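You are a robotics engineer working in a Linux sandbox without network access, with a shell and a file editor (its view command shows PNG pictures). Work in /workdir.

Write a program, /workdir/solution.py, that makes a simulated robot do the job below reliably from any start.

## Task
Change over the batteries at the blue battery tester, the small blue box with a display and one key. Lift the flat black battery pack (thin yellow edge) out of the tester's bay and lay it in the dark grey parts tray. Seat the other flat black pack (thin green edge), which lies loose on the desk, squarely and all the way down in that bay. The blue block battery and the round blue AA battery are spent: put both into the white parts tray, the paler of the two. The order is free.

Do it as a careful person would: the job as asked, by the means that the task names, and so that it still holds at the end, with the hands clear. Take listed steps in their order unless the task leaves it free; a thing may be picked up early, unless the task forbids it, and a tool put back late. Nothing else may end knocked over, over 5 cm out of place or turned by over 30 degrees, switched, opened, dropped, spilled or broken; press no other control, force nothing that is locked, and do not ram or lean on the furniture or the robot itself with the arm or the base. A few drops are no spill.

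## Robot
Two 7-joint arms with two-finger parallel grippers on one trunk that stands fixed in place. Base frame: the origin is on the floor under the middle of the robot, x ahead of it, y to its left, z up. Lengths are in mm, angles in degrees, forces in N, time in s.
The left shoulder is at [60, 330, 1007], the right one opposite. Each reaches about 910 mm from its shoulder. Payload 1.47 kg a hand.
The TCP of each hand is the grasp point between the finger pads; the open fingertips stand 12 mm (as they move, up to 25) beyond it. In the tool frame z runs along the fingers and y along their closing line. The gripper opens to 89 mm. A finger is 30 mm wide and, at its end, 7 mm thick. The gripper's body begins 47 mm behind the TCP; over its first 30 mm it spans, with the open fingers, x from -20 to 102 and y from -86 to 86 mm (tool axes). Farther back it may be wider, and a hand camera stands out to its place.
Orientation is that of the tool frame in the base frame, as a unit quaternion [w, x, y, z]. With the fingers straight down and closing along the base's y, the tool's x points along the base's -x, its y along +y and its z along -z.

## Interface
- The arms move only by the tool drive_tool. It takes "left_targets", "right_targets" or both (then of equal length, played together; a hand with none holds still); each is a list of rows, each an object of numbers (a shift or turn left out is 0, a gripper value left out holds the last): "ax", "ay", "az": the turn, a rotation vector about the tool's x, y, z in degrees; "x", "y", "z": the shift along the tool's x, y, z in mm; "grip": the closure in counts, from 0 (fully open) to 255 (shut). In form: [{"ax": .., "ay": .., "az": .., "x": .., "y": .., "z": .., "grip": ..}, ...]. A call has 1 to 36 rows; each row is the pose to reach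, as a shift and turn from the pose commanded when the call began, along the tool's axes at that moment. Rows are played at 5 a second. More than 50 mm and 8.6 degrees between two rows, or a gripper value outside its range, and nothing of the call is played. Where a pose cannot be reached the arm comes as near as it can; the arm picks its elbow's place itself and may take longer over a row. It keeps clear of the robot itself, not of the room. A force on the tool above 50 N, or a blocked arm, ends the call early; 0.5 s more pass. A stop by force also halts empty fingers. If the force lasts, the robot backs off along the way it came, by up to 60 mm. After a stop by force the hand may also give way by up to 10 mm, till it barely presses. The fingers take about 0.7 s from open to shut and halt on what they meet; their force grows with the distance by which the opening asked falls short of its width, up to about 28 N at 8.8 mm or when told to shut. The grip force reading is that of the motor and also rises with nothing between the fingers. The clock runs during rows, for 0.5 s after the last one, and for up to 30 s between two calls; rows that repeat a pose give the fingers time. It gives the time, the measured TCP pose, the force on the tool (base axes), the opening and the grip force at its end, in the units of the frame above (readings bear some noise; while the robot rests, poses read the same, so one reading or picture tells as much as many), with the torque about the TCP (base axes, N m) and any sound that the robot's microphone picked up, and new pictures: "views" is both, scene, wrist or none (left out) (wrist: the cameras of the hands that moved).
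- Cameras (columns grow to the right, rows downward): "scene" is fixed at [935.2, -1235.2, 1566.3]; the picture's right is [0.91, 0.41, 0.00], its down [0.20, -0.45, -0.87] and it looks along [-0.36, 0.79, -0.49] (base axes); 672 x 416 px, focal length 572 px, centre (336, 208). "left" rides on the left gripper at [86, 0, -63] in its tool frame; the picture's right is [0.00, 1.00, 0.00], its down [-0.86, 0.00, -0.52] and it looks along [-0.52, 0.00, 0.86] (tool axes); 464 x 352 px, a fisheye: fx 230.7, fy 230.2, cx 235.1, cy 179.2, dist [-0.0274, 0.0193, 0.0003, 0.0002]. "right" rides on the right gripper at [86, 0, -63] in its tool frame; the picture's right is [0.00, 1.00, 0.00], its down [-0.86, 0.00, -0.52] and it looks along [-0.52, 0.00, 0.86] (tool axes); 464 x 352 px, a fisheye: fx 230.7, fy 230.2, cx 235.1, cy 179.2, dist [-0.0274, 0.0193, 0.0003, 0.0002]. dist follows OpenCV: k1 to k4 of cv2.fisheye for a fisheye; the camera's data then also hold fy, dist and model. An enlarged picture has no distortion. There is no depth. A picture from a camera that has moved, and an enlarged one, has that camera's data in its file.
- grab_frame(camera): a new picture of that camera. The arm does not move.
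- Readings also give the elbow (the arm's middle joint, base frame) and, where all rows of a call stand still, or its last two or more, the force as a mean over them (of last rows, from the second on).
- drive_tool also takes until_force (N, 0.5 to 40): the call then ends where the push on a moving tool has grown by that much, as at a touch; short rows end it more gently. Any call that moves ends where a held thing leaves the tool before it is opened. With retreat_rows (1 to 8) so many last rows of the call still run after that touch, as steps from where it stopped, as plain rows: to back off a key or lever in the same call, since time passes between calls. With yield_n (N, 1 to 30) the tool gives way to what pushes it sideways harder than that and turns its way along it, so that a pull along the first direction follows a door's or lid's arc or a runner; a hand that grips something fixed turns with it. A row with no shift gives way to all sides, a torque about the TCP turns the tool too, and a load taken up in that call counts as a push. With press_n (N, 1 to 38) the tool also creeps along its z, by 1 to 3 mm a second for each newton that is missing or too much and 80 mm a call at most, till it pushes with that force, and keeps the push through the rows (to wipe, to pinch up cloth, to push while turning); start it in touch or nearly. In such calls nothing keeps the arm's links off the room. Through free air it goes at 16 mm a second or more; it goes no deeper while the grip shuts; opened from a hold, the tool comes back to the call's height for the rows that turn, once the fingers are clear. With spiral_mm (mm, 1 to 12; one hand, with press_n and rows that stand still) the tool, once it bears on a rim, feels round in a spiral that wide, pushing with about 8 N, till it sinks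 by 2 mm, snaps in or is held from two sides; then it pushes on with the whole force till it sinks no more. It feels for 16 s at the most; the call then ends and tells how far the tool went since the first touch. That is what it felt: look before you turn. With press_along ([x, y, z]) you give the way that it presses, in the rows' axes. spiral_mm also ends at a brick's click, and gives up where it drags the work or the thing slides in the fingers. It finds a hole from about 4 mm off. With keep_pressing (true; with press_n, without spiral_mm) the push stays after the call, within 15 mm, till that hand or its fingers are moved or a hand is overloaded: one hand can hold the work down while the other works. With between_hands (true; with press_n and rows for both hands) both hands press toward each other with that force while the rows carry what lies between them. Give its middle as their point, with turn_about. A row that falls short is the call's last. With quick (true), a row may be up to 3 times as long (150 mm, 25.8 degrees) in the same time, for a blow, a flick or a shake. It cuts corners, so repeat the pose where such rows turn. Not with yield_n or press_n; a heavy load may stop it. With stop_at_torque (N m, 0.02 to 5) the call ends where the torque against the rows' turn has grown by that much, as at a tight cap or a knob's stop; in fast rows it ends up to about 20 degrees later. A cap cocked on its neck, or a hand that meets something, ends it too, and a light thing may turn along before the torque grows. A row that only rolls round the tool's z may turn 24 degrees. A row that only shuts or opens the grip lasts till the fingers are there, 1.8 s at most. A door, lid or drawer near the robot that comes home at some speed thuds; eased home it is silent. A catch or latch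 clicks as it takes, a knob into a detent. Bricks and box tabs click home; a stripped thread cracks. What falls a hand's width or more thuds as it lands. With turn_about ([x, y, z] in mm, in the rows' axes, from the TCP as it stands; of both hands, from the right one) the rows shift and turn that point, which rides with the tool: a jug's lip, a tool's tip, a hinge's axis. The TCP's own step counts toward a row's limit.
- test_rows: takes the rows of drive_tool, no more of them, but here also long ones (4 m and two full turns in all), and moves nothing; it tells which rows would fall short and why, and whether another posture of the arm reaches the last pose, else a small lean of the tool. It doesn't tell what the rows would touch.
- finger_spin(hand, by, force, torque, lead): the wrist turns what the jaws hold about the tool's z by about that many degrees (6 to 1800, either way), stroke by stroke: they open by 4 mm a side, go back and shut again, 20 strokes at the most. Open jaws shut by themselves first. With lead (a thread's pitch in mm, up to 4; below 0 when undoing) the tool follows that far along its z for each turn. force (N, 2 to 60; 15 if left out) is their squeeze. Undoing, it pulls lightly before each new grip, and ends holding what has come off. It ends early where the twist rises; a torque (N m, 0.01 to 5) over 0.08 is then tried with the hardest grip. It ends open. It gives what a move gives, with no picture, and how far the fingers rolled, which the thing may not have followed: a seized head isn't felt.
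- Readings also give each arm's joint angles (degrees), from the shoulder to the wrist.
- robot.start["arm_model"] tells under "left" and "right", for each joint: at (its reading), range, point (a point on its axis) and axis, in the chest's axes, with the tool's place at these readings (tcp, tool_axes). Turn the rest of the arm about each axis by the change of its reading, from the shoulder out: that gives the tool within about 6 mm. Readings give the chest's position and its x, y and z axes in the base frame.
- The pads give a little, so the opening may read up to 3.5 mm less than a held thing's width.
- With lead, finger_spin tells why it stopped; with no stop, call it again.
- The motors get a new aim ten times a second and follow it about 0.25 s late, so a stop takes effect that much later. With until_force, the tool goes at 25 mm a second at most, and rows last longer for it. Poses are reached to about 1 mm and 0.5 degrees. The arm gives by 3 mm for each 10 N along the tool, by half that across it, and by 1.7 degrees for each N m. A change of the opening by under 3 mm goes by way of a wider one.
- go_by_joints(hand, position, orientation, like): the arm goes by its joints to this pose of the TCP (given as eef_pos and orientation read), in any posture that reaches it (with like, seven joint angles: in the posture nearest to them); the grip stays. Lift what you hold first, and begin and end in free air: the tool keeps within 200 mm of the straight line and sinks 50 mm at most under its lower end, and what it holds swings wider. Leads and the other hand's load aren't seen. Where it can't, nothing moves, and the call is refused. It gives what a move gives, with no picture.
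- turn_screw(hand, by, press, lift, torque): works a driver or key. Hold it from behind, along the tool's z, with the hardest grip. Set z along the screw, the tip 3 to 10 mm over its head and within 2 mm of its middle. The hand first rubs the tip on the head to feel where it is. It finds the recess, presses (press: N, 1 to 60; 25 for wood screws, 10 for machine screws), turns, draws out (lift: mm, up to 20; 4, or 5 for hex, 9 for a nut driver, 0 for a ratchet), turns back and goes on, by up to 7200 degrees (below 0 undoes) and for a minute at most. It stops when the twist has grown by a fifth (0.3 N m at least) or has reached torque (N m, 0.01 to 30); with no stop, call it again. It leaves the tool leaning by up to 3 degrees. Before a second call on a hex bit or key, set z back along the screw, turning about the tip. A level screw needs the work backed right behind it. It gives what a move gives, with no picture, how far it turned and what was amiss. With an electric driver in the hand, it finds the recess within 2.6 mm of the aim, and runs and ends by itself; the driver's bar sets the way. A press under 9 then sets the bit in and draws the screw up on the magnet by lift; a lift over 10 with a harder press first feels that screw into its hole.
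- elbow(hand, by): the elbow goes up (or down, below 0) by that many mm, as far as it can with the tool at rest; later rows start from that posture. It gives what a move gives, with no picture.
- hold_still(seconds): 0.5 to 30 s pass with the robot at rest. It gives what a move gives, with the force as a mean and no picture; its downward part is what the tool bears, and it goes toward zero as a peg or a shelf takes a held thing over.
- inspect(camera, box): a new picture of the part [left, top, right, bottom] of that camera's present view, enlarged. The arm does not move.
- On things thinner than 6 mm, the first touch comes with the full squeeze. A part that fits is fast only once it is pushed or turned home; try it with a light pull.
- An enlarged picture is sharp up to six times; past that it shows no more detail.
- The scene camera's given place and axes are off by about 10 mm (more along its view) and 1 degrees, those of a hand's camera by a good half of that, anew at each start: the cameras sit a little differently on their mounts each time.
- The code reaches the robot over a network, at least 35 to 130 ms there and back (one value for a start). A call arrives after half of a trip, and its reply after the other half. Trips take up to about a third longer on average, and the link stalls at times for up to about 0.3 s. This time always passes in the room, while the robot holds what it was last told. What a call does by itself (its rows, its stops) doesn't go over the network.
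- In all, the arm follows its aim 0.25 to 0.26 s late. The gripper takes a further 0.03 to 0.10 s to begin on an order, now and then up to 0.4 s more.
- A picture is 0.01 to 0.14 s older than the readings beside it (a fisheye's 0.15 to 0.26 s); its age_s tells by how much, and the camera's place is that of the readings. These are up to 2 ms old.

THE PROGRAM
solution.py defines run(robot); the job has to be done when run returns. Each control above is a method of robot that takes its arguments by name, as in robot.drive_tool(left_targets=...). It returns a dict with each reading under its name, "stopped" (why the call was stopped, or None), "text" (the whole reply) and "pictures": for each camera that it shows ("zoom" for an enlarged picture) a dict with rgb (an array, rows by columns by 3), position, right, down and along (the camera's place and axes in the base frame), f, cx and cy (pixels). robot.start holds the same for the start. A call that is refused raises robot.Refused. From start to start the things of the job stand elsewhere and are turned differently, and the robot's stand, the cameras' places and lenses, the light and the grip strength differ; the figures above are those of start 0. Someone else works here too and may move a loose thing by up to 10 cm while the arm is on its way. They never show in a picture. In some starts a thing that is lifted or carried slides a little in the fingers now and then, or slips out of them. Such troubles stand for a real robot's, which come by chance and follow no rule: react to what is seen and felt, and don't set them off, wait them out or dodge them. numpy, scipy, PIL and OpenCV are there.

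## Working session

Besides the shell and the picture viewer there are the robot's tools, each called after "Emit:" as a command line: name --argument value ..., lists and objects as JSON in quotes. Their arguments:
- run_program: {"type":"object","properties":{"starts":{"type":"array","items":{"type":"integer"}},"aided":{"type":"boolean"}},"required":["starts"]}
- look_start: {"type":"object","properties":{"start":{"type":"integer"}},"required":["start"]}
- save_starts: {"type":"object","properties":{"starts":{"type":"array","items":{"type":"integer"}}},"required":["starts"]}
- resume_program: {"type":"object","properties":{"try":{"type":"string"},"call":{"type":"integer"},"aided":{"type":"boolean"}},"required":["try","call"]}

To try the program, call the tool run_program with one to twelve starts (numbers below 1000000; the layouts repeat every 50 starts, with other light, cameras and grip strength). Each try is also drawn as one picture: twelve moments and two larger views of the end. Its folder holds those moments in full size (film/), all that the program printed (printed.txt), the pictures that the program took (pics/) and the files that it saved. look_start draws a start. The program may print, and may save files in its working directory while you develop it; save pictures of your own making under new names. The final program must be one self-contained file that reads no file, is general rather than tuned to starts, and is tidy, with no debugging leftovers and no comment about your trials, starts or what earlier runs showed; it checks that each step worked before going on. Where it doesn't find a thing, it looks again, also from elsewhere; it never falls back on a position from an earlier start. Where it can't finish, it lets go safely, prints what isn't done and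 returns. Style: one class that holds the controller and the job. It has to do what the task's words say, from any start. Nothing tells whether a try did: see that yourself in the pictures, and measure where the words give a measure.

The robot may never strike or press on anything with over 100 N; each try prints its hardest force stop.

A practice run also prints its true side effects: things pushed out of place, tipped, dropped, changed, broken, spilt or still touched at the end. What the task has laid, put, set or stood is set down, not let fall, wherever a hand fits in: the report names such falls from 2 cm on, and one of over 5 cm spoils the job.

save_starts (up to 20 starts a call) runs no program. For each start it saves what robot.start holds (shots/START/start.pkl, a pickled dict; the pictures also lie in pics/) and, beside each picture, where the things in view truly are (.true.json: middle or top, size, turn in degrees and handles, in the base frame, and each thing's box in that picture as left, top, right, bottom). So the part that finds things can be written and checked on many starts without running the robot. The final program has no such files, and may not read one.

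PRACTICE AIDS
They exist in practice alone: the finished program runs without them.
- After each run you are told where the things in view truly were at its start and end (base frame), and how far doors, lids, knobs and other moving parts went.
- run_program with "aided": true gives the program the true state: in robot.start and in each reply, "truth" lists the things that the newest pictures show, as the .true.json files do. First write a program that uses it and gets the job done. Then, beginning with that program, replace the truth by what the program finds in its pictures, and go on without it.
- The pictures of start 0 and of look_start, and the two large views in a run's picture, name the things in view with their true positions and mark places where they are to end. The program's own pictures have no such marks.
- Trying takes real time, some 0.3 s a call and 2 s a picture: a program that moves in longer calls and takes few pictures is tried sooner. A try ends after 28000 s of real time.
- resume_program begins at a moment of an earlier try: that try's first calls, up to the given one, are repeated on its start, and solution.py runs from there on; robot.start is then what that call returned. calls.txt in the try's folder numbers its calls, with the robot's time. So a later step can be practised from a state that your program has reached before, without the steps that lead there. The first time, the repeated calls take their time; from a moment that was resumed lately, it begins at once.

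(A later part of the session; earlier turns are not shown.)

Emit:
run_program --starts '[51,88,96,91]' --aided true

```text
start 51: the program ran to its end; ended at 285 s after 237 calls; force stops 0; side effects: none; picture: runs/012_start51/film.png
truly, at the start (base frame, mm): yellow-edged battery pack middle [732.0, -100.0, 767.0], turned -90.0 degrees; grey parts tray top [547.0, -208.0, 751.0], turned 10.0 degrees; green-edged battery pack middle [512.0, -106.0, 753.0], turned -54.0 degrees; battery tester bay top [732.0, -100.0, 764.0], turned -90.0 degrees; block battery middle [616.0, 200.0, 759.0], turned -90.0 degrees; white parts tray top [473.0, 123.0, 751.0], turned -107.0 degrees; aa battery middle [636.0, 84.0, 757.0], turned 17.0 degrees; parts tray middle [473.0, 123.0, 758.0], turned -107.0 degrees; parts tray middle [547.0, -208.0, 758.0], turned 10.0 degrees; test key middle [695.0, -124.0, 768.0], slid to -0.0 (shut 0.0, open 2.0); thumb stick middle [726.0, 226.0, 781.0], turned to 0.0 degrees (shut 0.0, open 20.0); battery tester middle [720.0, -100.0, 759.0], turned -90.0 degrees; ribbon cable middle [754.0, 204.0, 773.0], turned to 0.1 degrees (shut 0.0, open 50.0); pair of tweezers middle [732.0, 51.0, 755.0], turned -134.0 degrees; ribbon loop middle [771.0, 194.0, 776.0], turned to -0.0 degrees (shut 0.0, open 50.0); red circuit board middle [715.0, -320.0, 753.0], turned -90.0 degrees
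truly, at the end (base frame, mm): yellow-edged battery pack middle [548.0, -210.0, 755.0], turned -170.0 degrees; grey parts tray top [547.0, -208.0, 751.0], turned 10.0 degrees; green-edged battery pack middle [732.0, -98.0, 767.0], turned -90.0 degrees; battery tester bay top [732.0, -99.0, 764.0], turned -90.0 degrees; block battery middle [478.0, 142.0, 760.0], turned -107.0 degrees; white parts tray top [473.0, 123.0, 751.0], turned -107.0 degrees; aa battery middle [465.0, 94.0, 759.0], turned -17.0 degrees; antistatic brush middle [698.0, -424.0, 758.0], turned -82.0 degrees; parts tray middle [547.0, -208.0, 758.0], turned 10.0 degrees
truly, parts that move: test key slides from 0 (shut) to 2 (open) mm: -0 at the start, -0 to -0 on the way, -0 at the end; thumb stick turns from 0 (shut) to 20 (open) degrees: 0 at the start, 0 to 0 on the way, 0 at the end; ribbon cable turns from 0 (shut) to 50 (open) degrees: 0.1 at the start, 0.1 to 0.1 on the way, 0.1 at the end; ribbon loop turns from 0 (shut) to 50 (open) degrees: -0 at the start, -0 to -0 on the way, -0 at the end; tweezer leg turns from 0 (shut) to 4 (open) degrees: -0 at the start, -0 to -0 on the way, -0 at the end; swivel cap turns from 0 (shut) to 360 (open) degrees: -0 at the start, -0 to -0 on the way, -0 at the end; flex contact pad turns from 0 (shut) to 50 (open) degrees: 2.1 at the start, 2.1 to 2.1 on the way, 2.1 at the end; thumb stick turns from 0 (shut) to 20 (open) degrees: 0 at the start, 0 to 0 on the way, 0 at the end
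Done: all four batteries are seen in their places.

start 88: the program ran to its end; ended at 380 s after 307 calls; force stops 0; side effects: none; picture: runs/012_start88/film.png
truly, at the start (base frame, mm): yellow-edged battery pack middle [832.0, -50.0, 767.0], turned -90.0 degrees; grey parts tray top [665.0, -329.0, 751.0], turned 89.0 degrees; green-edged battery pack middle [725.0, 37.0, 753.0], turned 112.0 degrees; battery tester bay top [832.0, -50.0, 764.0], turned -90.0 degrees; block battery middle [716.0, 250.0, 759.0], turned -90.0 degrees; white parts tray top [604.0, 410.0, 751.0], turned 39.0 degrees; aa battery middle [729.0, 126.0, 757.0], turned -132.0 degrees; parts tray middle [604.0, 410.0, 758.0], turned 39.0 degrees; parts tray middle [665.0, -329.0, 758.0], turned 89.0 degrees; thumb stick middle [826.0, 276.0, 781.0], turned to 0.0 degrees (shut 0.0, open 20.0); pair of tweezers middle [832.0, 101.0, 755.0], turned -134.0 degrees
truly, at the end (base frame, mm): yellow-edged battery pack middle [666.0, -329.0, 755.0], turned -90.0 degrees; grey parts tray top [665.0, -329.0, 751.0], turned 89.0 degrees; green-edged battery pack middle [833.0, -49.0, 767.0], turned -90.0 degrees; battery tester bay top [832.0, -49.0, 764.0], turned -90.0 degrees; block battery middle [618.0, 422.0, 760.0], turned -142.0 degrees; white parts tray top [604.0, 410.0, 751.0], turned 39.0 degrees; aa battery middle [583.0, 392.0, 759.0], turned 129.0 degrees; parts tray middle [604.0, 410.0, 758.0], turned 39.0 degrees; parts tray middle [665.0, -329.0, 758.0], turned 89.0 degrees
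truly, parts that move: thumb stick turns from 0 (shut) to 20 (open) degrees: 0 at the start, 0 to 0 on the way, 0 at the end; test key slides from 0 (shut) to 2 (open) mm: -0 at the start, -0 to -0 on the way, -0 at the end; tweezer leg turns from 0 (shut) to 4 (open) degrees: -0 at the start, -0 to -0 on the way, -0 at the end; swivel cap turns from 0 (shut) to 360 (open) degrees: -0 at the start, -0 to -0 on the way, -0 at the end; heat key slides from 0 (shut) to 2 (open) mm: -0 at the start, -0 to -0 on the way, -0 at the end; top pedestal drawer slides from 0 (shut) to 455 (open) mm: 0 at the start, 0 to 0 on the way, 0 at the end; ribbon cable turns from 0 (shut) to 50 (open) degrees: 0.1 at the start, 0.1 to 0.1 on the way, 0.1 at the end; ribbon loop turns from 0 (shut) to 50 (open) degrees: -0 at the start, -0 to -0 on the way, -0 at the end
block battery: it is no longer where it was
Done: all four batteries are seen in their places.

start 96: the program ran to its end; ended at 408 s after 312 calls; force stops 0; side effects: none; picture: runs/012_start96/film.png
truly, at the start (base frame, mm): yellow-edged battery pack middle [832.0, -50.0, 767.0], turned -90.0 degrees; grey parts tray top [679.0, -400.0, 751.0], turned -134.0 degrees; green-edged battery pack middle [664.0, -240.0, 753.0], turned -62.0 degrees; battery tester bay top [832.0, -50.0, 764.0], turned -90.0 degrees; block battery middle [716.0, 250.0, 759.0], turned -90.0 degrees; white parts tray top [646.0, 361.0, 751.0], turned -47.0 degrees; aa battery middle [749.0, 139.0, 757.0], turned 87.0 degrees; parts tray middle [646.0, 361.0, 758.0], turned -47.0 degrees; test key middle [795.0, -74.0, 768.0], slid to -0.0 (shut 0.0, open 2.0); parts tray middle [679.0, -400.0, 758.0],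 turned -134.0 degrees
truly, at the end (base frame, mm): yellow-edged battery pack middle [680.0, -401.0, 755.0], turned -122.0 degrees; grey parts tray top [679.0, -400.0, 751.0], turned -134.0 degrees; green-edged battery pack middle [833.0, -52.0, 767.0], turned -89.0 degrees; battery tester bay top [832.0, -52.0, 764.0], turned -91.0 degrees; block battery middle [658.0, 344.0, 760.0], turned -47.0 degrees; white parts tray top [647.0, 360.0, 751.0], turned -47.0 degrees; aa battery middle [635.0, 375.0, 759.0], turned -138.0 degrees; parts tray middle [647.0, 360.0, 758.0], turned -47.0 degrees; parts tray middle [679.0, -400.0, 758.0], turned -134.0 degrees
truly, parts that move: test key slides from 0 (shut) to 2 (open) mm: -0 at the start, -0 to -0 on the way, -0 at the end; tweezer leg turns from 0 (shut) to 4 (open) degrees: -0 at the start, -0 to -0 on the way, -0 at the end; swivel cap turns from 0 (shut) to 360 (open) degrees: -0 at the start, -0 to -0 on the way, -0 at the end; top pedestal drawer slides from 0 (shut) to 455 (open) mm: 0 at the start, 0 to 0 on the way, 0 at the end; thumb stick turns from 0 (shut) to 20 (open) degrees: 0 at the start, 0 to 0 on the way, 0 at the end; ribbon cable turns from 0 (shut) to 50 (open) degrees: 0.1 at the start, 0.1 to 0.1 on the way, 0.1 at the end; ribbon loop turns from 0 (shut) to 50 (open) degrees: -0 at the start, -0 to -0 on the way, -0 at the end; flex contact pad turns from 0 (shut) to 50 (open) degrees: 2.1 at the start, 2.1 to 2.1 on the way, 2.1 at the end
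AA battery: stopped in row 13 (left hand): the held thing left the tool; the commanded pose is now the measured one
yellow pack: stopped in row 11 (right hand): the held thing left the tool; the commanded pose is now the measured one
yellow pack: stopped in row 8 (right hand): the held thing left the tool; the commanded pose is now the measured one
green pack: stopped in row 13 (right hand): the held thing left the tool; the commanded pose is now the measured one
Done: all four batteries are seen in their places.

start 91: the program ran to its end; ended at 1200 s after 750 calls; force stops 0; side effects: none; picture: runs/012_start91/film.png
truly, at the start (base frame, mm): yellow-edged battery pack middle [732.0, -150.0, 767.0], turned -90.0 degrees; grey parts tray top [548.0, -164.0, 751.0], turned -8.0 degrees; green-edged battery pack middle [450.0, -258.0, 753.0], turned 117.0 degrees; battery tester bay top [732.0, -150.0, 764.0], turned -90.0 degrees; block battery middle [616.0, 150.0, 759.0], turned -90.0 degrees; white parts tray top [458.0, 12.0, 751.0], turned -179.0 degrees; aa battery middle [635.0, -43.0, 757.0], turned -17.0 degrees; parts tray middle [548.0, -164.0, 758.0], turned -8.0 degrees; test key middle [695.0, -174.0, 768.0], slid to -0.0 (shut 0.0, open 2.0); red circuit board middle [715.0, -370.0, 753.0], turned -90.0 degrees; battery tester middle [720.0, -150.0, 759.0], turned -90.0 degrees; parts tray middle [458.0, 12.0, 758.0], turned -179.0 degrees; antistatic brush middle [698.0, -474.0, 758.0], turned -82.0 degrees; tweezer leg middle [728.0, -12.0, 755.0], turned to -0.0 degrees (shut 0.0, open 4.0); pair of tweezers middle [732.0, 1.0, 755.0], turned -134.0 degrees; thumb stick middle [726.0, 176.0, 781.0], turned to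 0.0 degrees (shut 0.0, open 20.0)
truly, at the end (base frame, mm): yellow-edged battery pack middle [548.0, -163.0, 755.0], turned -7.0 degrees; grey parts tray top [548.0, -164.0, 751.0], turned -8.0 degrees; green-edged battery pack middle [462.0, -234.0, 753.0], turned 119.0 degrees; battery tester bay top [731.0, -150.0, 764.0], turned -90.0 degrees; block battery middle [477.0, 17.0, 760.0], turned -179.0 degrees; white parts tray top [458.0, 12.0, 751.0], turned -179.0 degrees; aa battery middle [431.0, 13.0, 759.0], turned -89.0 degrees; test key middle [694.0, -174.0, 768.0], slid to -0.0 (shut 0.0, open 2.0); battery tester middle [719.0, -150.0, 759.0], turned -90.0 degrees; parts tray middle [548.0, -164.0, 758.0], turned -8.0 degrees; tweezer leg middle [728.0, -12.0, 755.0], turned to -0.0 degrees (shut 0.0, open 4.0); pair of tweezers middle [732.0, 1.0, 755.0], turned -134.0 degrees; inner frame middle [793.0, 7.0, 757.0], turned -123.0 degrees; red circuit board middle [715.0, -370.0, 753.0], turned -90.0 degrees; swivel cap middle [779.0, 49.0, 758.0], turned to -0.0 degrees (shut 0.0, open 360.0); red screwdriver middle [831.0, 78.0, 757.0], turned -151.0 degrees
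truly, parts that move: test key slides from 0 (shut) to 2 (open) mm: -0 at the start, -0 to -0 on the way, -0 at the end; tweezer leg turns from 0 (shut) to 4 (open) degrees: -0 at the start, -0 to -0 on the way, -0 at the end; thumb stick turns from 0 (shut) to 20 (open) degrees: 0 at the start, 0 to 0 on the way, 0 at the end; swivel cap turns from 0 (shut) to 360 (open) degrees: -0 at the start, -0 to -0 on the way, -0 at the end; thumb stick turns from 0 (shut) to 20 (open) degrees: 0 at the start, 0 to 0 on the way, 0 at the end; ribbon cable turns from 0 (shut) to 50 (open) degrees: 0.1 at the start, 0.1 to 0.1 on the way, 0.1 at the end; ribbon loop turns from 0 (shut) to 50 (open) degrees: -0 at the start, -0 to -0 on the way, -0 at the end; thumb stick turns from 0 (shut) to 20 (open) degrees: 0 at the start, 0 to 0 on the way, 0 at the end
AA battery: it is no longer where it was
green pack: the tester is not to be seen
green pack: the tester is not to be seen
green pack: the tester is not to be seen
green pack: the tester is not to be seen
green pack: the tester is not to be seen
green pack: the tester is not to be seen
green pack: the tester is not to be seen
green pack: the tester is not to be seen
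green pack: the tester is not to be seen
green pack: the tester is not to be seen
green pack: the tester is not to be seen
green pack: the tester is not to be seen
green pack: the tester is not to be seen
green pack: the tester is not to be seen
green pack: the tester is not to be seen
Traceback (most recent call last):
  File "solution.py", line 1155, in run
    try: j.run()
         ~~~~~^^
  File "solution.py", line 1073, in run
    tries = {name: self.bring_home(name) for name in GOAL}
                   ~~~~~~~~~~~~~~~^^^^^^
  File "solution.py", line 1129, in g
    try: r=f(*a,**k)
           ~^^^^^^^^
  File "solution.py", line 1051, in bring_home
    if self.is_home(name):
       ~~~~~~~~~~~~^^^^^^
  File "solution.py", line 1129, in g
    try: r=f(*a,**k)
           ~^^^^^^^^
  File "solution.py", line 1021, in is_home
    self.find(goal)
    ~~~~~~~~~^^^^^^
  File "solution.py", line 1129, in g
    try: r=f(*a,**k)
           ~^^^^^^^^
  File "solution.py", line 743, in find
    view = self.examine(name, skew)
  File "solution.py", line 718, in examine
    view = self.look(hand, centre, max(SIZE[name]) / 2 + 28)
  File "solution.py", line 1153, in look
    v=lk(*a); V.append(dict(v,truth=dict(T),things=dict(j.things))); return v
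  File "solution.py", line 333, in look
    picture = self.robot.inspect(camera=hand, box=box)["pictures"]["zoom"]
              ~~~~~~~~~~~~~~~~~~^^^^^^^^^^^^^^^^^^^^^^
  File "solution.py", line 1108, in f
    if st['n']>750: raise KeyError('dev cap')
                    ^^^^^^^^^^^^^^^^^^^^^^^^^
KeyError: 'dev cap'
```

```bash
cd /workdir; wc -l part_*.py; for s in 88 96; do echo == $s; grep -v -E "find |is_home|locate" runs/012_start$s/log.txt | cut -c1-170; done; grep -B8 -m1 "tester is not" runs/012_start91/log.txt | cut -c1-170;  grep -B2 -A8 -m1 "no longer" runs/012_start91/log.txt | cut -c1-170; grep -B2 -A8 -m1 "no longer" runs/012_start88/log.txt | cut -c1-170
```

```text
  338 part_base.py
  203 part_find.py
  412 part_job.py
  139 part_vision.py
 1092 total
== 88
 22   31.4 fit_mount [-3.8  4.4 -1.9] [-0.5  0.1 -0.4] desk 750.47 
 47   63.8 fit_mount [-2.  -3.9 -4.1] [-0.5  0.1 -0.1] desk 749.98 
 50   67.5 take_stock
 64   84.1 bring_home block battery
 73   92.5   transfer block battery
 73   92.5     plan left turn 0 lean 0 -> [618.4 421.2 768.7] yaw -51.2 tilt 0.0 
 77   97.4     -> transfer raised RuntimeError('it is no longer where it was')
 77   97.4   recover
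 88  108.1   transfer block battery
 88  108.1     plan left turn 0 lean 3 -> [618.7 421.2 768.7] yaw -51.3 tilt 0.0 
 92  113.0     pick block battery
 94  118.7       lower 41.6 touched False F [-0.1, -0.1, 0.4] z 777.5 
 96  121.4     pick block battery w 26.6 top 767.7 depth 13.9 F [-0.5, -0.3, -0.3] q [ 0.9 57.  -1.  62.5  0.8 57.5  6.1] 
 98  126.1     carry w 26.6 q [-20.3  28.7  11.  106.   -3.5  44.5 -59.7] 
101  131.1     lower 35.4 touched True F [0.3, -0.1, 0.8] z 780.8 held [618.6 420.6 769. ] yaw -51.2 tilt 0.1 
113  141.8 bring_home AA battery
121  147.0   transfer AA battery
121  147.0     plan left turn 180 lean 0 -> [585.6 395.  765.5] yaw 128.7 tilt 0.0 
125  152.0     pick AA battery
127  157.6       lower 41.6 touched True F [0.1, 0.0, 0.5] z 775.4 
129  160.3     pick AA battery w 14.2 top 764.5 depth 13.4 F [0.3, -0.1, -0.3] q [17.5 60.9 -1.  55.1  1.2 64.3 64.7] 
131  166.2     carry w 14.2 q [-20.1  24.1  14.  114.1  -8.7  42.8 -52. ] 
134  171.2     lower 34.5 touched True F [-0.6, 0.5, 0.7] z 777.7 held [585.7 395.4 766. ] yaw 128.9 tilt 0.1 
146  182.1 bring_home yellow pack
155  191.4   transfer yellow pack
155  191.4     plan None 
155  191.4     detour yellow pack
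158  194.3       plan right turn 0 lean 33 -> [716.1 -64.9 757.2] yaw -40.0 tilt 0.0 
158  194.3       plan right turn 0 lean 0 -> [ 665.1 -328.1  758.2] yaw -0.6 tilt 0.0 
158  194.3     detour right turn 0 lean 33 -> [716.1 -64.9 757.2] yaw -40.0 tilt 0.0 
162  198.3     pick yellow pack
164  203.6       lower 42.4 touched True F [0.0, 0.1, 0.8] z 793.6 
166  206.3     pick yellow pack w 52.3 top 771.0 depth 2.5 F [-0.3, -0.4, 1.8] q [ 27.4  69.7 -11.7  49.4  -5.7  31.3  30.2] 
168  209.9     carry w 52.3 q [ 52.4  55.3 -34.   76.8  -6.6  42.9  78. ] 
169  213.4     lower 35.6 touched True F [-0.3, 0.0, 0.6] z 781.1 held [715.9 -65.1 756.9] yaw -39.9 tilt 0.3 
181  225.0   transfer yellow pack
181  225.0     plan right turn 0 lean 3 -> [ 665.4 -328.2  758.2] yaw -0.2 tilt 0.0 
185  230.2     pick yellow pack
187  235.5       lower 41.9 touched False F [-0.2, 1.4, -0.5] z 774.0 
189  238.2     pick yellow pack w 52.8 top 757.2 depth 3.7 F [-0.1, -1.0, 0.0] q [23.6 61.9 -1.3 53.7 -1.8 63.1 63.4] 
191  243.4     carry w 52.8 q [-4.1 33.9  5.  98.1 -3.7 45.1  2.7] 
194  248.5     lower 34.9 touched True F [-0.1, 0.9, 0.8] z 777.6 held [ 664.9 -328.5  758.3] yaw -0.2 tilt 0.1 
204  256.5 bring_home green pack
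212  262.7   transfer green pack
212  262.7     plan None 
212  262.7     detour green pack
215  265.5       plan None 
215  265.5       plan left turn 180 lean 15 -> [682.8  38.8 757.2] yaw 100.0 tilt 0.0 
215  265.5       plan None 
215  265.5       plan left turn 90 lean 21 -> [702.8  -1.2 757.2] yaw -40.0 tilt 0.0 
215  265.5       plan right turn 0 lean 33 -> [832.5 -48.5 771.4] yaw -0.0 tilt 0.0 
215  265.5     detour left turn 90 lean 21 -> [702.8  -1.2 757.2] yaw -40.0 tilt 0.0 
220  273.4     pick green pack
222  278.6       lower 41.7 touched False F [0.3, 0.0, 0.9] z 779.2 
224  281.4     pick green pack w 34.5 top 756.7 depth 3.0 F [0.2, -0.6, 2.5] q [ 12.9  55.5  11.5  70.5   9.9  41.2 -56.6] 
226  287.6     carry w 34.5 q [ 48.3  67.9 -36.5  47.3  13.5  67.4  78.2] 
227  291.4     lower 36.0 touched True F [-1.1, -0.1, 0.3] z 781.9 held [702.3  -0.7 756.8] yaw -40.3 tilt 0.2 
240  307.1   transfer green pack
240  307.1     plan right turn 0 lean 33 -> [832.2 -48.4 771.1] yaw -0.0 tilt 0.0 
244  313.2     pick green pack
246  318.6       lower 42.2 touched False F [0.2, -0.2, -0.5] z 777.8 
248  321.4     pick green pack w 52.7 top 757.1 depth 3.9 F [0.3, -1.3, 0.1] q [ 46.8  61.4 -20.1  63.5 -18.9  51.1  89.4] 
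250  325.6     carry w 52.7 q [ 23.1  67.   -2.5  50.1 -18.8  33.5  35.9] 
250  325.6     seat right
252  326.9       see_held_pack rel [-0.48, -1.06, 18.94] [-0.32, -0.24, 0.03] true [832.0, -50.0, 787.0] yaw -90.0 tilt 0 z [783.0, 790.0] 
255  329.7       see_held_pack rel [-0.17, -0.67, 7.52] [0.17, -0.38, -0.01] true [832.0, -50.0, 775.0] yaw -90.0 tilt 0 z [771.0, 779.0] 
258  332.3       see_held_pack rel [0.01, -0.7, 7.35] [-0.16, 0.22, 0.03] true [832.0, -50.0, 775.0] yaw -90.0 tilt 0 z [771.0, 779.0] 
261  334.9       see_held_pack rel [-0.41, 0.52, 7.22] [0.14, -0.28, 0.0] true [832.0, -49.0, 775.0] yaw -90.0 tilt 0 z [771.0, 778.0] 
262  337.7       lower 8.7 touched True F [-0.2, 0.2, 1.3] z 795.2 held [833.4 -48.2 772.6] yaw -0.0 tilt 0.3 
264  338.9       see_held_pack rel [-0.08, -0.39, 1.48] [0.17, -0.26, 0.07] true [832.0, -49.0, 769.0] yaw -90.0 tilt 0 z [765.0, 773.0] 
268  347.6       lower 20.1 touched True F [-0.8, 0.0, -0.2] z 799.3 
276  352.6 bring_home block battery
285  362.8 bring_home AA battery
293  367.7 bring_home yellow pack
300  373.0 bring_home green pack
306  376.9 recover
306  376.9 recover
307  380.0 end 98 pictures
== 96
 22   31.1 fit_mount [1.1 0.6 3.7] [-0.  -0.   0.2] desk 750.48 
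 47   63.2 fit_mount [-0.3  2.  -5. ] [-0.1 -0.3  0.3] desk 749.77 
 50   67.5 take_stock
 64   84.6 bring_home block battery
 73   94.4   transfer block battery
 73   94.4     plan left turn 0 lean 0 -> [659.2 346.8 768.6] yaw 43.0 tilt 0.0 
 77   98.9     pick block battery
 79  104.2       lower 40.9 touched False F [-0.4, 1.3, 0.2] z 778.3 
 81  107.0     pick block battery w 26.5 top 767.6 depth 13.1 F [-0.4, 0.7, 0.4] q [ 7.4 50.7 -0.6 73.1  0.6 56.3  7. ] 
 83  111.5     carry w 26.5 q [  6.7  35.2 -10.   94.8   7.4  50.5  36.5] 
 86  116.6     lower 35.5 touched True F [0.0, -0.2, 0.9] z 780.7 held [659.5 346.1 768.9] yaw 42.8 tilt 0.2 
 98  127.5 bring_home AA battery
106  133.8   transfer AA battery
106  133.8     plan left turn 180 lean 9 -> [631.2 376.8 765.4] yaw -137.1 tilt 0.0 
110  140.0     pick AA battery
112  146.2       lower 41.6 touched True F [0.5, -0.2, 0.4] z 777.1 
114  149.2     pick AA battery w 14.3 top 764.4 depth 13.2 F [-0.3, -0.1, 0.2] q [ 10.   63.7   5.7  50.6   4.1  64.  -82.5] 
116  154.6     STOP stopped in row 13 (left hand): the held thing left the tool; the commanded pose is now the measured one
116  154.6     -> transfer raised RuntimeError('stopped in row 13 (left hand): the held thing left the tool; the commanded pose is now the measured one')
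116  154.6   recover
129  168.4   transfer AA battery
129  168.4     plan left turn 180 lean 0 -> [631.3 377.9 765.4] yaw -137.7 tilt 0.0 
133  173.7     pick AA battery
135  179.0       lower 40.4 touched False F [1.0, 0.3, 0.5] z 776.9 
137  181.8     pick AA battery w 14.7 top 764.4 depth 12.4 F [-0.3, 0.6, 0.4] q [  8.2  49.3   1.4  76.   -1.6  54.7 -34.8] 
139  187.4     carry w 14.7 q [ 10.   31.4 -16.7 102.6  11.7  47.5  29.8] 
142  192.4     lower 35.7 touched True F [-1.0, 1.0, -0.7] z 778.2 held [631.4 378.2 765.5] yaw -137.9 tilt 0.4 
152  200.7 bring_home yellow pack
161  210.1   transfer yellow pack
161  210.1     plan right turn 0 lean 33 -> [ 678.7 -401.5  758.1] yaw -66.0 tilt 0.0 
165  215.2     pick yellow pack
167  221.1       lower 42.1 touched True F [0.4, -0.3, 0.0] z 793.6 
169  223.9     pick yellow pack w 52.3 top 771.0 depth 2.3 F [0.1, -0.7, 1.6] q [ 27.8  69.4 -12.5  50.   -4.8  31.   30.1] 
171  228.1     STOP stopped in row 11 (right hand): the held thing left the tool; the commanded pose is now the measured one
171  228.1     -> transfer raised RuntimeError('stopped in row 11 (right hand): the held thing left the tool; the commanded pose is now the measured one')
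171  228.1   recover
182  239.1   transfer yellow pack
182  239.1     plan right turn 0 lean 6 -> [ 678.4 -401.4  758.1] yaw -32.2 tilt 0.0 
186  244.0     pick yellow pack
188  249.6       lower 43.0 touched False F [-1.4, 0.5, 0.5] z 773.4 
190  252.7     pick yellow pack w 52.6 top 757.2 depth 3.6 F [-0.1, 0.4, 0.5] q [11.2 59.2 -3.5 59.1 -2.1 58.1 54.8] 
192  257.1     STOP stopped in row 8 (right hand): the held thing left the tool; the commanded pose is now the measured one
192  257.1     -> transfer raised RuntimeError('stopped in row 8 (right hand): the held thing left the tool; the commanded pose is now the measured one')
192  257.1   recover
205  271.2   transfer yellow pack
205  271.2     plan right turn 0 lean 0 -> [ 678.8 -401.5  758.1] yaw -32.2 tilt 0.0 
209  276.3     pick yellow pack
211  281.9       lower 42.9 touched False F [0.3, 0.0, 0.0] z 772.2 
213  284.7     pick yellow pack w 52.8 top 757.4 depth 4.8 F [-1.2, 0.0, -1.0] q [ 3.6 51.6 -0.9 72.1  0.6 56.4 40.2] 
215  288.8     carry w 52.8 q [-5.2 39.5 -1.4 87.5  0.3 53.1 25.5] 
218  293.8     lower 37.2 touched True F [0.5, -0.3, -0.1] z 776.4 held [ 679.6 -401.4  758.8] yaw -32.2 tilt 0.2 
228  302.3 bring_home green pack
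236  309.6   transfer green pack
236  309.6     plan None 
236  309.6     detour green pack
239  312.5       plan right turn 0 lean 0 -> [ 671.9 -240.8  757.1] yaw 80.0 tilt 0.0 
239  312.5       plan None 
239  312.5       plan right turn 0 lean 0 -> [ 651.9 -240.8  757.1] yaw -80.0 tilt 0.0 
239  312.5       plan right turn 0 lean 33 -> [832.2 -53.6 771.2] yaw -0.7 tilt 0.0 
239  312.5     detour right turn 0 lean 0 -> [ 651.9 -240.8  757.1] yaw -80.0 tilt 0.0 
243  316.7     pick green pack
245  322.3       lower 43.4 touched False F [0.4, 0.7, -0.1] z 771.7 
247  325.1     pick green pack w 53.0 top 757.1 depth 3.3 F [-0.3, -0.1, 1.4] q [  8.4  40.2   0.   92.3  -0.1  47.5 -19.6] 
249  331.5     carry w 53.0 q [ 24.9  36.9 -20.   94.7  15.1  51.4  78.9] 
250  335.4     lower 35.5 touched True F [-0.1, 1.1, 0.5] z 776.2 held [ 652.2 -240.8  757.3] yaw -80.0 tilt 0.2 
263  351.3   transfer green pack
263  351.3     plan right turn 0 lean 33 -> [832.1 -53.7 771.3] yaw -0.7 tilt 0.0 
268  360.9     pick green pack
270  366.5       lower 43.2 touched False F [0.2, 0.2, 0.2] z 776.5 
272  369.3     pick green pack w 52.9 top 757.0 depth 5.5 F [-0.5, 0.4, -0.6] q [ 28.7  43.5 -12.7  91.1 -29.4  55.6 117.9] 
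274  374.9     STOP stopped in row 13 (right hand): the held thing left the tool; the commanded pose is now the measured one
274  374.9     -> transfer raised RuntimeError('stopped in row 13 (right hand): the held thing left the tool; the commanded pose is now the measured one')
274  374.9   recover
283  383.4 bring_home block battery
292  392.5 bring_home AA battery
298  395.1 bring_home yellow pack
305  401.1 bring_home green pack
311  405.0 recover
311  405.0 recover
312  408.3 end 97 pictures
194  254.7     pick green pack
196  260.5       lower 41.5 touched False F [0.7, 0.8, -0.6] z 777.4 
198  263.3     pick green pack w 34.7 top 757.0 depth 3.8 F [-0.6, 0.1, 0.4] q [  2.3   7.3   9.4 145.  -21.7  27.1  93.6] 
200  270.7     carry w 34.7 q [ -5.3  59.6  34.2  60.8 -23.   64.  -66.9] 
200  270.7     seat right
202  272.0       locate #61 r tester 30 [ 720.3 -149.3  768.2] yaw -0.2 tilt 0.0 true [720.0, -150.0, 759.0] yaw -90.0 tilt 0 z [750.0, 768.0] 
202  272.0       see_held_pack rel [0.05, 2.67, 17.16] [-0.14, -0.4, -0.5] true [732.0, -147.0, 785.0] yaw -90.0 tilt 0 z [781.0, 788.0] 
205  275.0       locate #62 r tester 30 NO 
205  275.0       -> seat raised RuntimeError('the tester is not to be seen')
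106  133.3     plan right turn 0 lean 0 -> [434.5  11.7 765.1] yaw 90.9 tilt 0.0 
111  142.1     locate #35 r AA battery 15 NO 
111  142.1     -> transfer raised RuntimeError('it is no longer where it was')
111  142.1   recover
111  142.1   find white tray
115  146.5     locate #36 r block battery 15 [477.7  15.7 767.3] yaw -88.6 tilt 0.0 true [477.0, 17.0, 760.0] yaw -179.0 tilt 90 z [751.0, 769.0] 
115  146.5     locate #36 r white tray 15 [458.6  13.  765.8] yaw 1.0 tilt 0.0 true [458.0, 12.0, 751.0] yaw -179.0 tilt None z None 
116  146.5     locate #37 r white tray 20 [458.8  12.6 765.8] yaw 1.4 tilt 0.0 true [458.0, 12.0, 751.0] yaw -179.0 tilt None z None 
116  146.5   find AA battery
119  149.4     locate #38 r AA battery 15 NO 
119  149.4     locate #38 r AA battery 120 [671.2  21.  764.1] yaw -91.3 tilt 0.0 true [671.0, 19.0, 757.0] yaw -91.0 tilt 100 z [749.0, 765.0] 
 73   92.5     plan left turn 0 lean 0 -> [618.4 421.2 768.7] yaw -51.2 tilt 0.0 
 77   97.4     locate #25 l block battery 15 NO 
 77   97.4     -> transfer raised RuntimeError('it is no longer where it was')
 77   97.4   recover
 77   97.4   find white tray
 81  102.5     locate #26 l white tray 15 [603.8 409.6 766.2] yaw 38.7 tilt 0.0 true [604.0, 410.0, 751.0] yaw 39.0 tilt None z None 
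 82  102.5     locate #27 l white tray 20 [603.9 409.4 766.2] yaw 38.7 tilt 0.0 true [604.0, 410.0, 751.0] yaw 39.0 tilt None z None 
 82  102.5   find block battery
 85  105.0     locate #28 l block battery 15 NO 
 85  105.0     locate #28 l block battery 120 [760.5 327.6 767.7] yaw 5.0 tilt 0.0 true [759.0, 327.0, 759.0] yaw -84.0 tilt 90 z [750.0, 767.0] 
 88  108.1     locate #29 l block battery 20 [760.7 327.1 767.7] yaw 6.3 tilt 0.0 true [759.0, 327.0, 759.0] yaw -84.0 tilt 90 z [750.0, 767.0] 
```

```bash
cd /workdir && cat mk.sh && wc -l part_*.py dev_log.py && cat part_base.py
```

```text
cat part_base.py part_vision.py part_find.py part_job.py $1 > solution.py
  338 part_base.py
  203 part_find.py
  412 part_job.py
  139 part_vision.py
   66 dev_log.py
 1158 total
"""Battery change-over at the cell tester (lengths in mm, angles in degrees, poses 4 x 4)."""
import cv2
import numpy as np
from scipy.optimize import least_squares
from scipy.spatial.transform import Rotation

# The robot.
SIDE = {"left": 1, "right": -1}
UPPER_ARM, FOREARM, WRIST_OFFSET, HAND_LENGTH = 297.7, 351.2, 76.0, 247.0
WRIST_NEAREST, WRIST_FARTHEST = 230.0, 637.0    # from the shoulder, with the elbow neither folded nor straight
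FULL_OPENING = 89.0
CAMERA_MOUNT = np.array([[0, -0.856, -0.517, 86], [1, 0, 0, 0], [0, -0.517, 0.856, -63], [0, 0, 0, 1]])

# The things. Each has its origin in the middle of its top; the fingers close best along its y.
SIZE = {"tester": (88, 84, 18), "grey tray": (110, 80, 16), "white tray": (110, 80, 16),
        "yellow pack": (35, 53, 7), "green pack": (35, 53, 7), "block battery": (48, 26, 17.5),
        "AA battery": (50, 14.3, 14.3)}
BAY_X, BAY_DEPTH = 12.0, 4.0        # the bay lies this far from the tester's middle, away from display and key
KEY, KEY_SIZE = (-25, -24, 3), (20, 20, 3)
STRIPE_X = 16.0                     # a pack's coloured stripe runs along its edge on this side
TRAY_WALL, TRAY_FLOOR = 5.0, 1.0

# The job: where each thing goes, how far from a tray's middle it may lie, and how deep it is gripped.
GOAL = {"block battery": "white tray", "AA battery": "white tray", "yellow pack": "grey tray", "green pack": "tester"}
SLOTS = {"block battery": (-19, 19), "AA battery": (-23, 23, -28, 28), "yellow pack": (0,)}
GRIP_DEPTH = {"block battery": 14.0, "AA battery": 12.8, "yellow pack": 4.0, "green pack": 4.0}
PLAY = 8.0              # the fingers stand this much wider than what they take or leave
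HOVER = 50.0            # height of the last look before a grip
CARRY_HEIGHT = 32.0     # things travel just above the trays and the tester
FREE_HEIGHT = 120.0     # from here up the arm may swing by its joints

# Looking. The desk's height is only guessed for the first pictures and then measured.
DESK_GUESS = 750.0
CALIBRATION_SPOTS = ((680, 140), (620, 40), (720, 240))
CALIBRATION_VIEWS = (((0, 0, 0), 230, 0, 18), ((0, 100, 0), 220, 0, 15), ((-20, 0, 0), 210, 70, 30),
                     ((0, 0, 0), 280, 0, 38), ((-20, 0, 0), 210, -70, 30), ((0, -100, 0), 220, 0, 15),
                     ((-70, 0, 0), 220, 0, 0))      # aim beside the spot, distance, yaw, lean
SURVEYS = (((620, 330), (620, 0), (620, -330)),
           ((480, -480), (480, -160), (480, 160), (480, 480)),
           ((760, 480), (760, 160), (760, -160), (760, -480)))

# What a thing looks like from above: the colour, length, width and middle (x) of its outline, the height of the
# walls that add to it, and marks (colour, how much of it, weight, points).
TRAY_OUTLINE = ("grey", 110, 80, 0, 16, [("blue", 0, 0.5, [(x, y) for x in (-45, 0, 45) for y in (-32, 32)])])
PACK_OUTLINE = ("black", 35, 53, 0, 7, [("black", 1, 0.3, [(x, y) for x in (-8, 0, 8) for y in (-16, 0, 16)])])
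OUTLINE = {
    "tester": ("blue", 88, 84, 0, 15, [("blue", 0, 0.5, [(x, y) for x in (-1, 12, 25) for y in (-20, 0, 20)]),
                                       ("blue", 1, 0.3, [(-10, -20), (-10, 0), (-10, 20), (-26, -8), (32.5, 0)])]),
    "grey tray": TRAY_OUTLINE, "white tray": TRAY_OUTLINE, "yellow pack": PACK_OUTLINE, "green pack": PACK_OUTLINE,
    "block battery": ("small blue", 44.5, 26, 0, 17.5, [("small blue", 1, 0.5, [(0, 0), (12, 0), (-12, 0)])]),
    "AA battery": ("small blue", 39, 14.3, 5, 0, [("grey", 1, 0.15, [(-20, 0), (-20, 3), (-20, -3)])])}
SHADE = {"grey tray": (-1.5, -0.04), "white tray": (-0.04, 1.0)}    # lightness beside the desk's
PRINT = {"tester": "panel", "yellow pack": "label", "green pack": "label"}
PATCH = 11              # half the side of a matched patch, in cells


class BatteryChange:
    """Finds the things with the hand cameras and does the job; a step that fails raises RuntimeError."""

    def __init__(self, robot):
        self.robot = robot
        self.troubles = (RuntimeError, robot.Refused)
        self.readings = robot.start
        self.at_rest = False
        self.aim = {hand: self.tool(hand) for hand in SIDE}
        self.aim_readings = dict.fromkeys(SIDE, 1)
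        self.desk = DESK_GUESS
        self.mount_error, self.desk_tint = {}, {}
        self.prints, self.things = {}, {}
        self.holding = {"left": None, "right": None}    # name, its pose in the tool's frame, width between the pads
        self.seat_in_tester = self.pose((BAY_X, 0, SIZE["green pack"][2] - BAY_DEPTH))

    # ---------------------------------------------------------------- geometry

    @staticmethod
    def pose(position=(0, 0, 0), turn=None):
        """A pose from a position and a rotation vector."""
        pose = np.eye(4)
        pose[:3, 3] = position
        if turn is not None:
            pose[:3, :3] = cv2.Rodrigues(np.radians(turn))[0]
        return pose

    @staticmethod
    def apply(pose, points):
        return np.asarray(points, float) @ pose[:3, :3].T + pose[:3, 3]

    @staticmethod
    def turn_of(pose):
        return Rotation.from_matrix(pose[:3, :3]).as_rotvec(degrees=True)

    @staticmethod
    def yaw_of(pose):
        return np.degrees(np.arctan2(pose[1, 0], pose[0, 0]))

    @staticmethod
    def tilt_of(pose):
        return np.degrees(np.arccos(np.clip(pose[2, 2], -1, 1)))

    @staticmethod
    def wrap(angle):
        return (angle + 180) % 360 - 180

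    @staticmethod
    def apart(first, second):
        """The distance between two poses along the desk."""
        return np.linalg.norm(first[:2, 3] - second[:2, 3])

    def alike(self, first, second, distance, angle):
        step = np.linalg.inv(first) @ second
        return np.linalg.norm(step[:3, 3]) < distance and np.linalg.norm(self.turn_of(step)) < angle

    def outside(self, pose, size, points):
        """How far the points lie outside a thing's outline; below 0 within it."""
        beyond = np.abs(self.apply(np.linalg.inv(pose), points)[..., :2]) - np.array(size[:2]) / 2
        return np.linalg.norm(np.maximum(beyond, 0), axis=-1) + np.minimum(beyond.max(axis=-1), 0)

    def level(self, x, y, z, yaw=0.0):
        return self.pose((x, y, z), (0, 0, yaw))

    def raised(self, pose, by):
        return self.pose((0, 0, by)) @ pose

    def downward(self, yaw, lean):
        """The tool pointing down, its camera on the side given by yaw, the fingers leaning that way."""
        return self.pose(turn=(0, 0, yaw)) @ self.pose(turn=(180, 0, 0)) @ self.pose(turn=(0, lean, 0))

    def line(self, start, end, stride):
        """Poses along a straight line, the end included."""
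        shift, turn = end[:3, 3] - start[:3, 3], self.turn_of(np.linalg.inv(start) @ end)
        count = int(max(1, np.ceil(np.linalg.norm(shift) / stride), np.ceil(np.linalg.norm(turn) / 7)))
        return [self.pose(shift * k / count) @ start @ self.pose(turn=turn * k / count) for k in range(1, count + 1)]

    # ---------------------------------------------------------------- what the arms can do

    @staticmethod
    def fingertip(opening):
        """How far the fingertips stand beyond the TCP; they swing on links 55 mm long."""
        return np.sqrt(55.0 ** 2 - (opening / 2 - 9.0) ** 2) - 30.0

    def shoulder(self, hand):
        return np.array(self.robot.start["chest position"]) + self.robot.start["arm_model"][hand]["point"][0]

    def bearing(self, hand, pose):
        dx, dy = pose[:2, 3] - self.shoulder(hand)[:2]
        return np.degrees(np.arctan2(dy, dx))

    def twist(self, hand, tool):
        """The tool's yaw relative to the arm's direction; the last joint ends near +-175."""
        return self.wrap(self.yaw_of(tool) - self.bearing(hand, tool))

    def wrist(self, hand, tool):
        """Where the wrist is, seen from the shoulder, with the tool at this pose."""
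        along = tool[:3, 2]
        flange = tool[:3, 3] - HAND_LENGTH * along - self.shoulder(hand)
        across = flange - (flange @ along) * along
        return flange - WRIST_OFFSET * across / np.linalg.norm(across)

    def posture(self, hand, tool):
        """Rough joint angles for this pose with the elbow up."""
        wrist = self.wrist(hand, tool)
        span = np.clip(np.linalg.norm(wrist), 100, WRIST_FARTHEST)
        rise = np.degrees(np.arcsin(np.clip(wrist[2] / span, -1, 1)))
        upper = np.degrees(np.arccos((span ** 2 + UPPER_ARM ** 2 - FOREARM ** 2) / (2 * span * UPPER_ARM)))
        bend = np.degrees(np.arccos((span ** 2 - UPPER_ARM ** 2 - FOREARM ** 2) / (2 * UPPER_ARM * FOREARM)))
        outward = np.degrees(np.arcsin(tool[:2, 2] @ wrist[:2] / np.linalg.norm(wrist[:2])))
        second, fourth = 80 - rise - upper, bend + 23
        sign = np.sign(self.robot.start["arm_model"][hand]["axis"][0][2])
        return [float(angle) for angle in (sign * self.bearing(hand, tool), second, 0, fourth, 0,
                                           180 - second - fourth - outward, -sign * self.twist(hand, tool))]

    def strain(self, hand, tool):
        """How awkward this pose is for the arm; inf near the end of its reach or of a joint."""
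        span, twist = np.linalg.norm(self.wrist(hand, tool)), abs(self.twist(hand, tool))
        if not WRIST_NEAREST < span < WRIST_FARTHEST or twist > 155:
            return np.inf
        bend = self.posture(hand, tool)[5]
        if bend < 22:
            return np.inf
        return max(span - 610, 0) / 15 + max(330 - span, 0) / 50 + max(40 - bend, 0) / 10 + (twist / 130) ** 2

    def within_reach(self, hand, tool):
        """The pose, drawn in toward the shoulder as far as the arm needs."""
        wrist = self.wrist(hand, tool)
        excess = max(np.linalg.norm(wrist) - WRIST_FARTHEST + 15, 0)
        return self.pose((*(-excess * wrist[:2] / np.linalg.norm(wrist[:2])), 0)) @ tool

    def route(self, hand, start, end):
        """Poses from one tool pose to another within the arm's range, turning on the way or at a stop; or None."""
        turn = self.twist(hand, end) + self.bearing(hand, end) - self.twist(hand, start) - self.bearing(hand, start)
        shift = end[:3, 3] - start[:3, 3]
        tilt = self.turn_of((self.pose(turn=(0, 0, turn)) @ start).T @ end)

        def at(gone, turned):
            pose = self.pose(turn=(0, 0, turn * turned)) @ start @ self.pose(turn=tilt * turned)
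            pose[:3, 3] = start[:3, 3] + shift * gone
            return pose

        for stops in ([], [(1, 0)], [(0, 1)], [(0.5, 0), (0.5, 1)]):
            corners, poses = np.array([(0, 0), *stops, (1, 1)], float), []
            for first, second in zip(corners, corners[1:]):
                gone, turned = second - first
                count = 1 + int(max(gone * np.linalg.norm(shift) / 25, turned * (abs(turn) + np.linalg.norm(tilt)) / 7))
                poses += [at(*share) for share in np.linspace(first, second, count + 1)[1:]]
            if all(self.strain(hand, pose) < np.inf for pose in poses[1:]):
                return poses
        return None

    # ---------------------------------------------------------------- moving

    def tool(self, hand):
        w, x, y, z = self.readings[hand + "_orientation"]
        return self.pose(self.readings[hand + "_eef_pos"], Rotation.from_quat([x, y, z, w]).as_rotvec(degrees=True))

    def opening(self, hand):
        return self.readings[hand + "_gripper_width"]

    def note_aim(self, hand, asked):
        """Rows start from the commanded pose, which the arm misses a little; it is averaged over the last moves."""
        tool = self.tool(hand)
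        if asked is None or not self.alike(asked, tool, 2.5, 1.5):
            self.aim[hand], self.aim_readings[hand] = tool, 1
        else:
            count = self.aim_readings[hand] = min(self.aim_readings[hand] + 1, 5)
            miss = np.linalg.inv(asked) @ tool
            self.aim[hand] = asked @ self.pose(miss[:3, 3] / count, self.turn_of(miss) / count)

    def drive(self, hand, poses, opening=None, **options):
        """Plays the poses as rows; returns why the robot stopped early, or None."""
        self.at_rest = False
        grip = {} if opening is None else {"grip": float(np.clip(255 * (1 - opening / FULL_OPENING), 0, 255))}
        for first in range(0, len(poses), 24):
            some = poses[first:first + 24]
            steps = [np.linalg.inv(self.aim[hand]) @ pose for pose in some]
            rows = [dict(zip(("x", "y", "z", "ax", "ay", "az"), map(float, (*step[:3, 3], *self.turn_of(step)))), **grip)
                    for step in steps]
            self.readings = self.robot.drive_tool(**{hand + "_targets": rows}, **options)
            if self.readings["stopped"]:
                self.note_aim(hand, None)
                return self.readings["stopped"]
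            if not all(np.allclose(step, np.eye(4)) for step in steps):
                self.note_aim(hand, some[-1])
        return None

    def travel(self, hand, poses, opening=None):
        """Plays the poses and checks that the tool has come to the last one."""
        stopped = self.drive(hand, poses + poses[-1:], opening)
        if stopped or not self.alike(self.tool(hand), poses[-1], 4, 3):
            raise RuntimeError(stopped or f"the {hand} arm fell short")

    def move(self, hand, target, opening=None, stride=30.0):
        self.travel(hand, self.line(self.aim[hand], target, stride), opening)

    def set_fingers(self, hand, opening):
        self.drive(hand, [self.aim[hand]] * 5, opening)

    def lower(self, hand, drop, slowly=12.0, force=2.0):
        """Sinks by so much, slowly over the last part, till the tool touches; tells whether it did."""
        start, brisk = self.aim[hand], max(drop - slowly, 0)
        depths = np.r_[np.arange(5, brisk, 5), np.arange(max(brisk, 1), drop, 1), drop]
        return self.drive(hand, [self.raised(start, -depth) for depth in depths], until_force=force) is not None

    def rise(self, hand):
        """Lifts the empty hand clear of all things and opens it."""
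        tool = self.tool(hand)
        height = tool[2, 3] - self.desk
        if height < 60:
            self.drive(hand, self.line(tool, self.raised(tool, 65 - height), 15))
        if height < FREE_HEIGHT - 30 or self.opening(hand) < FULL_OPENING - 5:
            free = self.within_reach(hand, self.raised(tool, max(FREE_HEIGHT - height, 0)))
            self.drive(hand, self.line(self.tool(hand), free, 25) + [free], FULL_OPENING)

    def swing(self, hand, target):
        """Takes the empty hand to a pose in free air by the arm's joints."""
        self.rise(hand)
        x, y, z, w = Rotation.from_matrix(target[:3, :3]).as_quat()
        self.at_rest = False
        self.readings = self.robot.go_by_joints(
            hand=hand, position=target[:3, 3].tolist(), orientation=[float(v) for v in (w, x, y, z)],
            like=self.posture(hand, target))
        self.aim_readings[hand] = 1
        self.note_aim(hand, target)
        if self.readings["stopped"]:
            raise RuntimeError(self.readings["stopped"])

    def park(self, hand):
        rest = self.pose((400, 530 * SIDE[hand], self.desk + 280)) @ self.downward(30 * SIDE[hand], 0)
        if not self.alike(self.tool(hand), rest, 20, 10):
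            self.swing(hand, rest)

    def reach_out(self, hand, target):
        """Swings one hand to a pose, the other being out of its way; if need be by way of its own resting place."""
        self.park("left" if hand == "right" else "right")
        try:
            self.swing(hand, target)
        except self.robot.Refused:
            self.park(hand)
            self.swing(hand, target)

    # ---------------------------------------------------------------- pictures

    def viewpoint(self, centre, distance, yaw, lean):
        """The tool pose from which the centre is seen in the clear part of the picture, above the fingers."""
        tool = self.downward(yaw, lean)
        seen = self.apply(tool @ CAMERA_MOUNT, distance * np.array([0, -0.17, 0.985]))
        return self.pose(np.asarray(centre) - seen) @ tool

    def go_over(self, centre, distance, skew=0.0, hands=SIDE):
        """Brings the best placed hand's camera over a place, as nearly straight above as it can; returns the hand."""
        options = []
        for hand in hands:
            for lean in range(0, 55, 3):
                tool = self.viewpoint(centre, distance, self.bearing(hand, self.pose(centre)) + skew, lean)
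                near = self.within_reach(hand, tool)
                cost = self.strain(hand, near) + abs(lean - 21) / 10 + self.apart(near, tool) / 10
                options.append((cost + self.apart(self.tool(hand), near) / 600, hand, near))
        _, hand, tool = min(options, key=lambda option: option[0])
        if not self.alike(self.tool(hand), tool, 15, 5):
            self.reach_out(hand, tool)
        return hand

    def look(self, hand, centre, radius):
        """An enlarged picture of this part of the desk, taken at rest."""
        if not self.at_rest:
            self.readings, self.at_rest = self.robot.hold_still(seconds=0.7), True
        lens, mount_error = self.robot.start["pictures"][hand], self.mount_error.get(hand, np.eye(4))
        x, y, z = self.apply(np.linalg.inv(self.tool(hand) @ CAMERA_MOUNT @ mount_error), centre)
        off_axis = np.hypot(x, y) + 1e-6
        middle = np.array([lens["cx"], lens["cy"]]) + lens["f"] * np.arctan2(off_axis, z) * np.array([x, y]) / off_axis
        half = np.clip(lens["f"] * np.arctan(radius / np.linalg.norm([x, y, z])), 35, 170)
        middle = np.clip(middle, half, np.array(lens["rgb"].shape[1::-1]) - half)
        box = [int(round(v)) for v in (*(middle - half), *(middle + half))]
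        picture = self.robot.inspect(camera=hand, box=box)["pictures"]["zoom"]
        given = np.eye(4)
        given[:3] = np.column_stack([picture[key] for key in ("right", "down", "along", "position")])
        return {"hand": hand, "rgb": picture["rgb"], "f": picture["f"], "given": given, "camera": given @ mount_error,
                "centre": np.array([picture["cx"], picture["cy"]]), "tool": self.tool(hand),
                "opening": self.opening(hand), "holding": self.holding[hand]}
```

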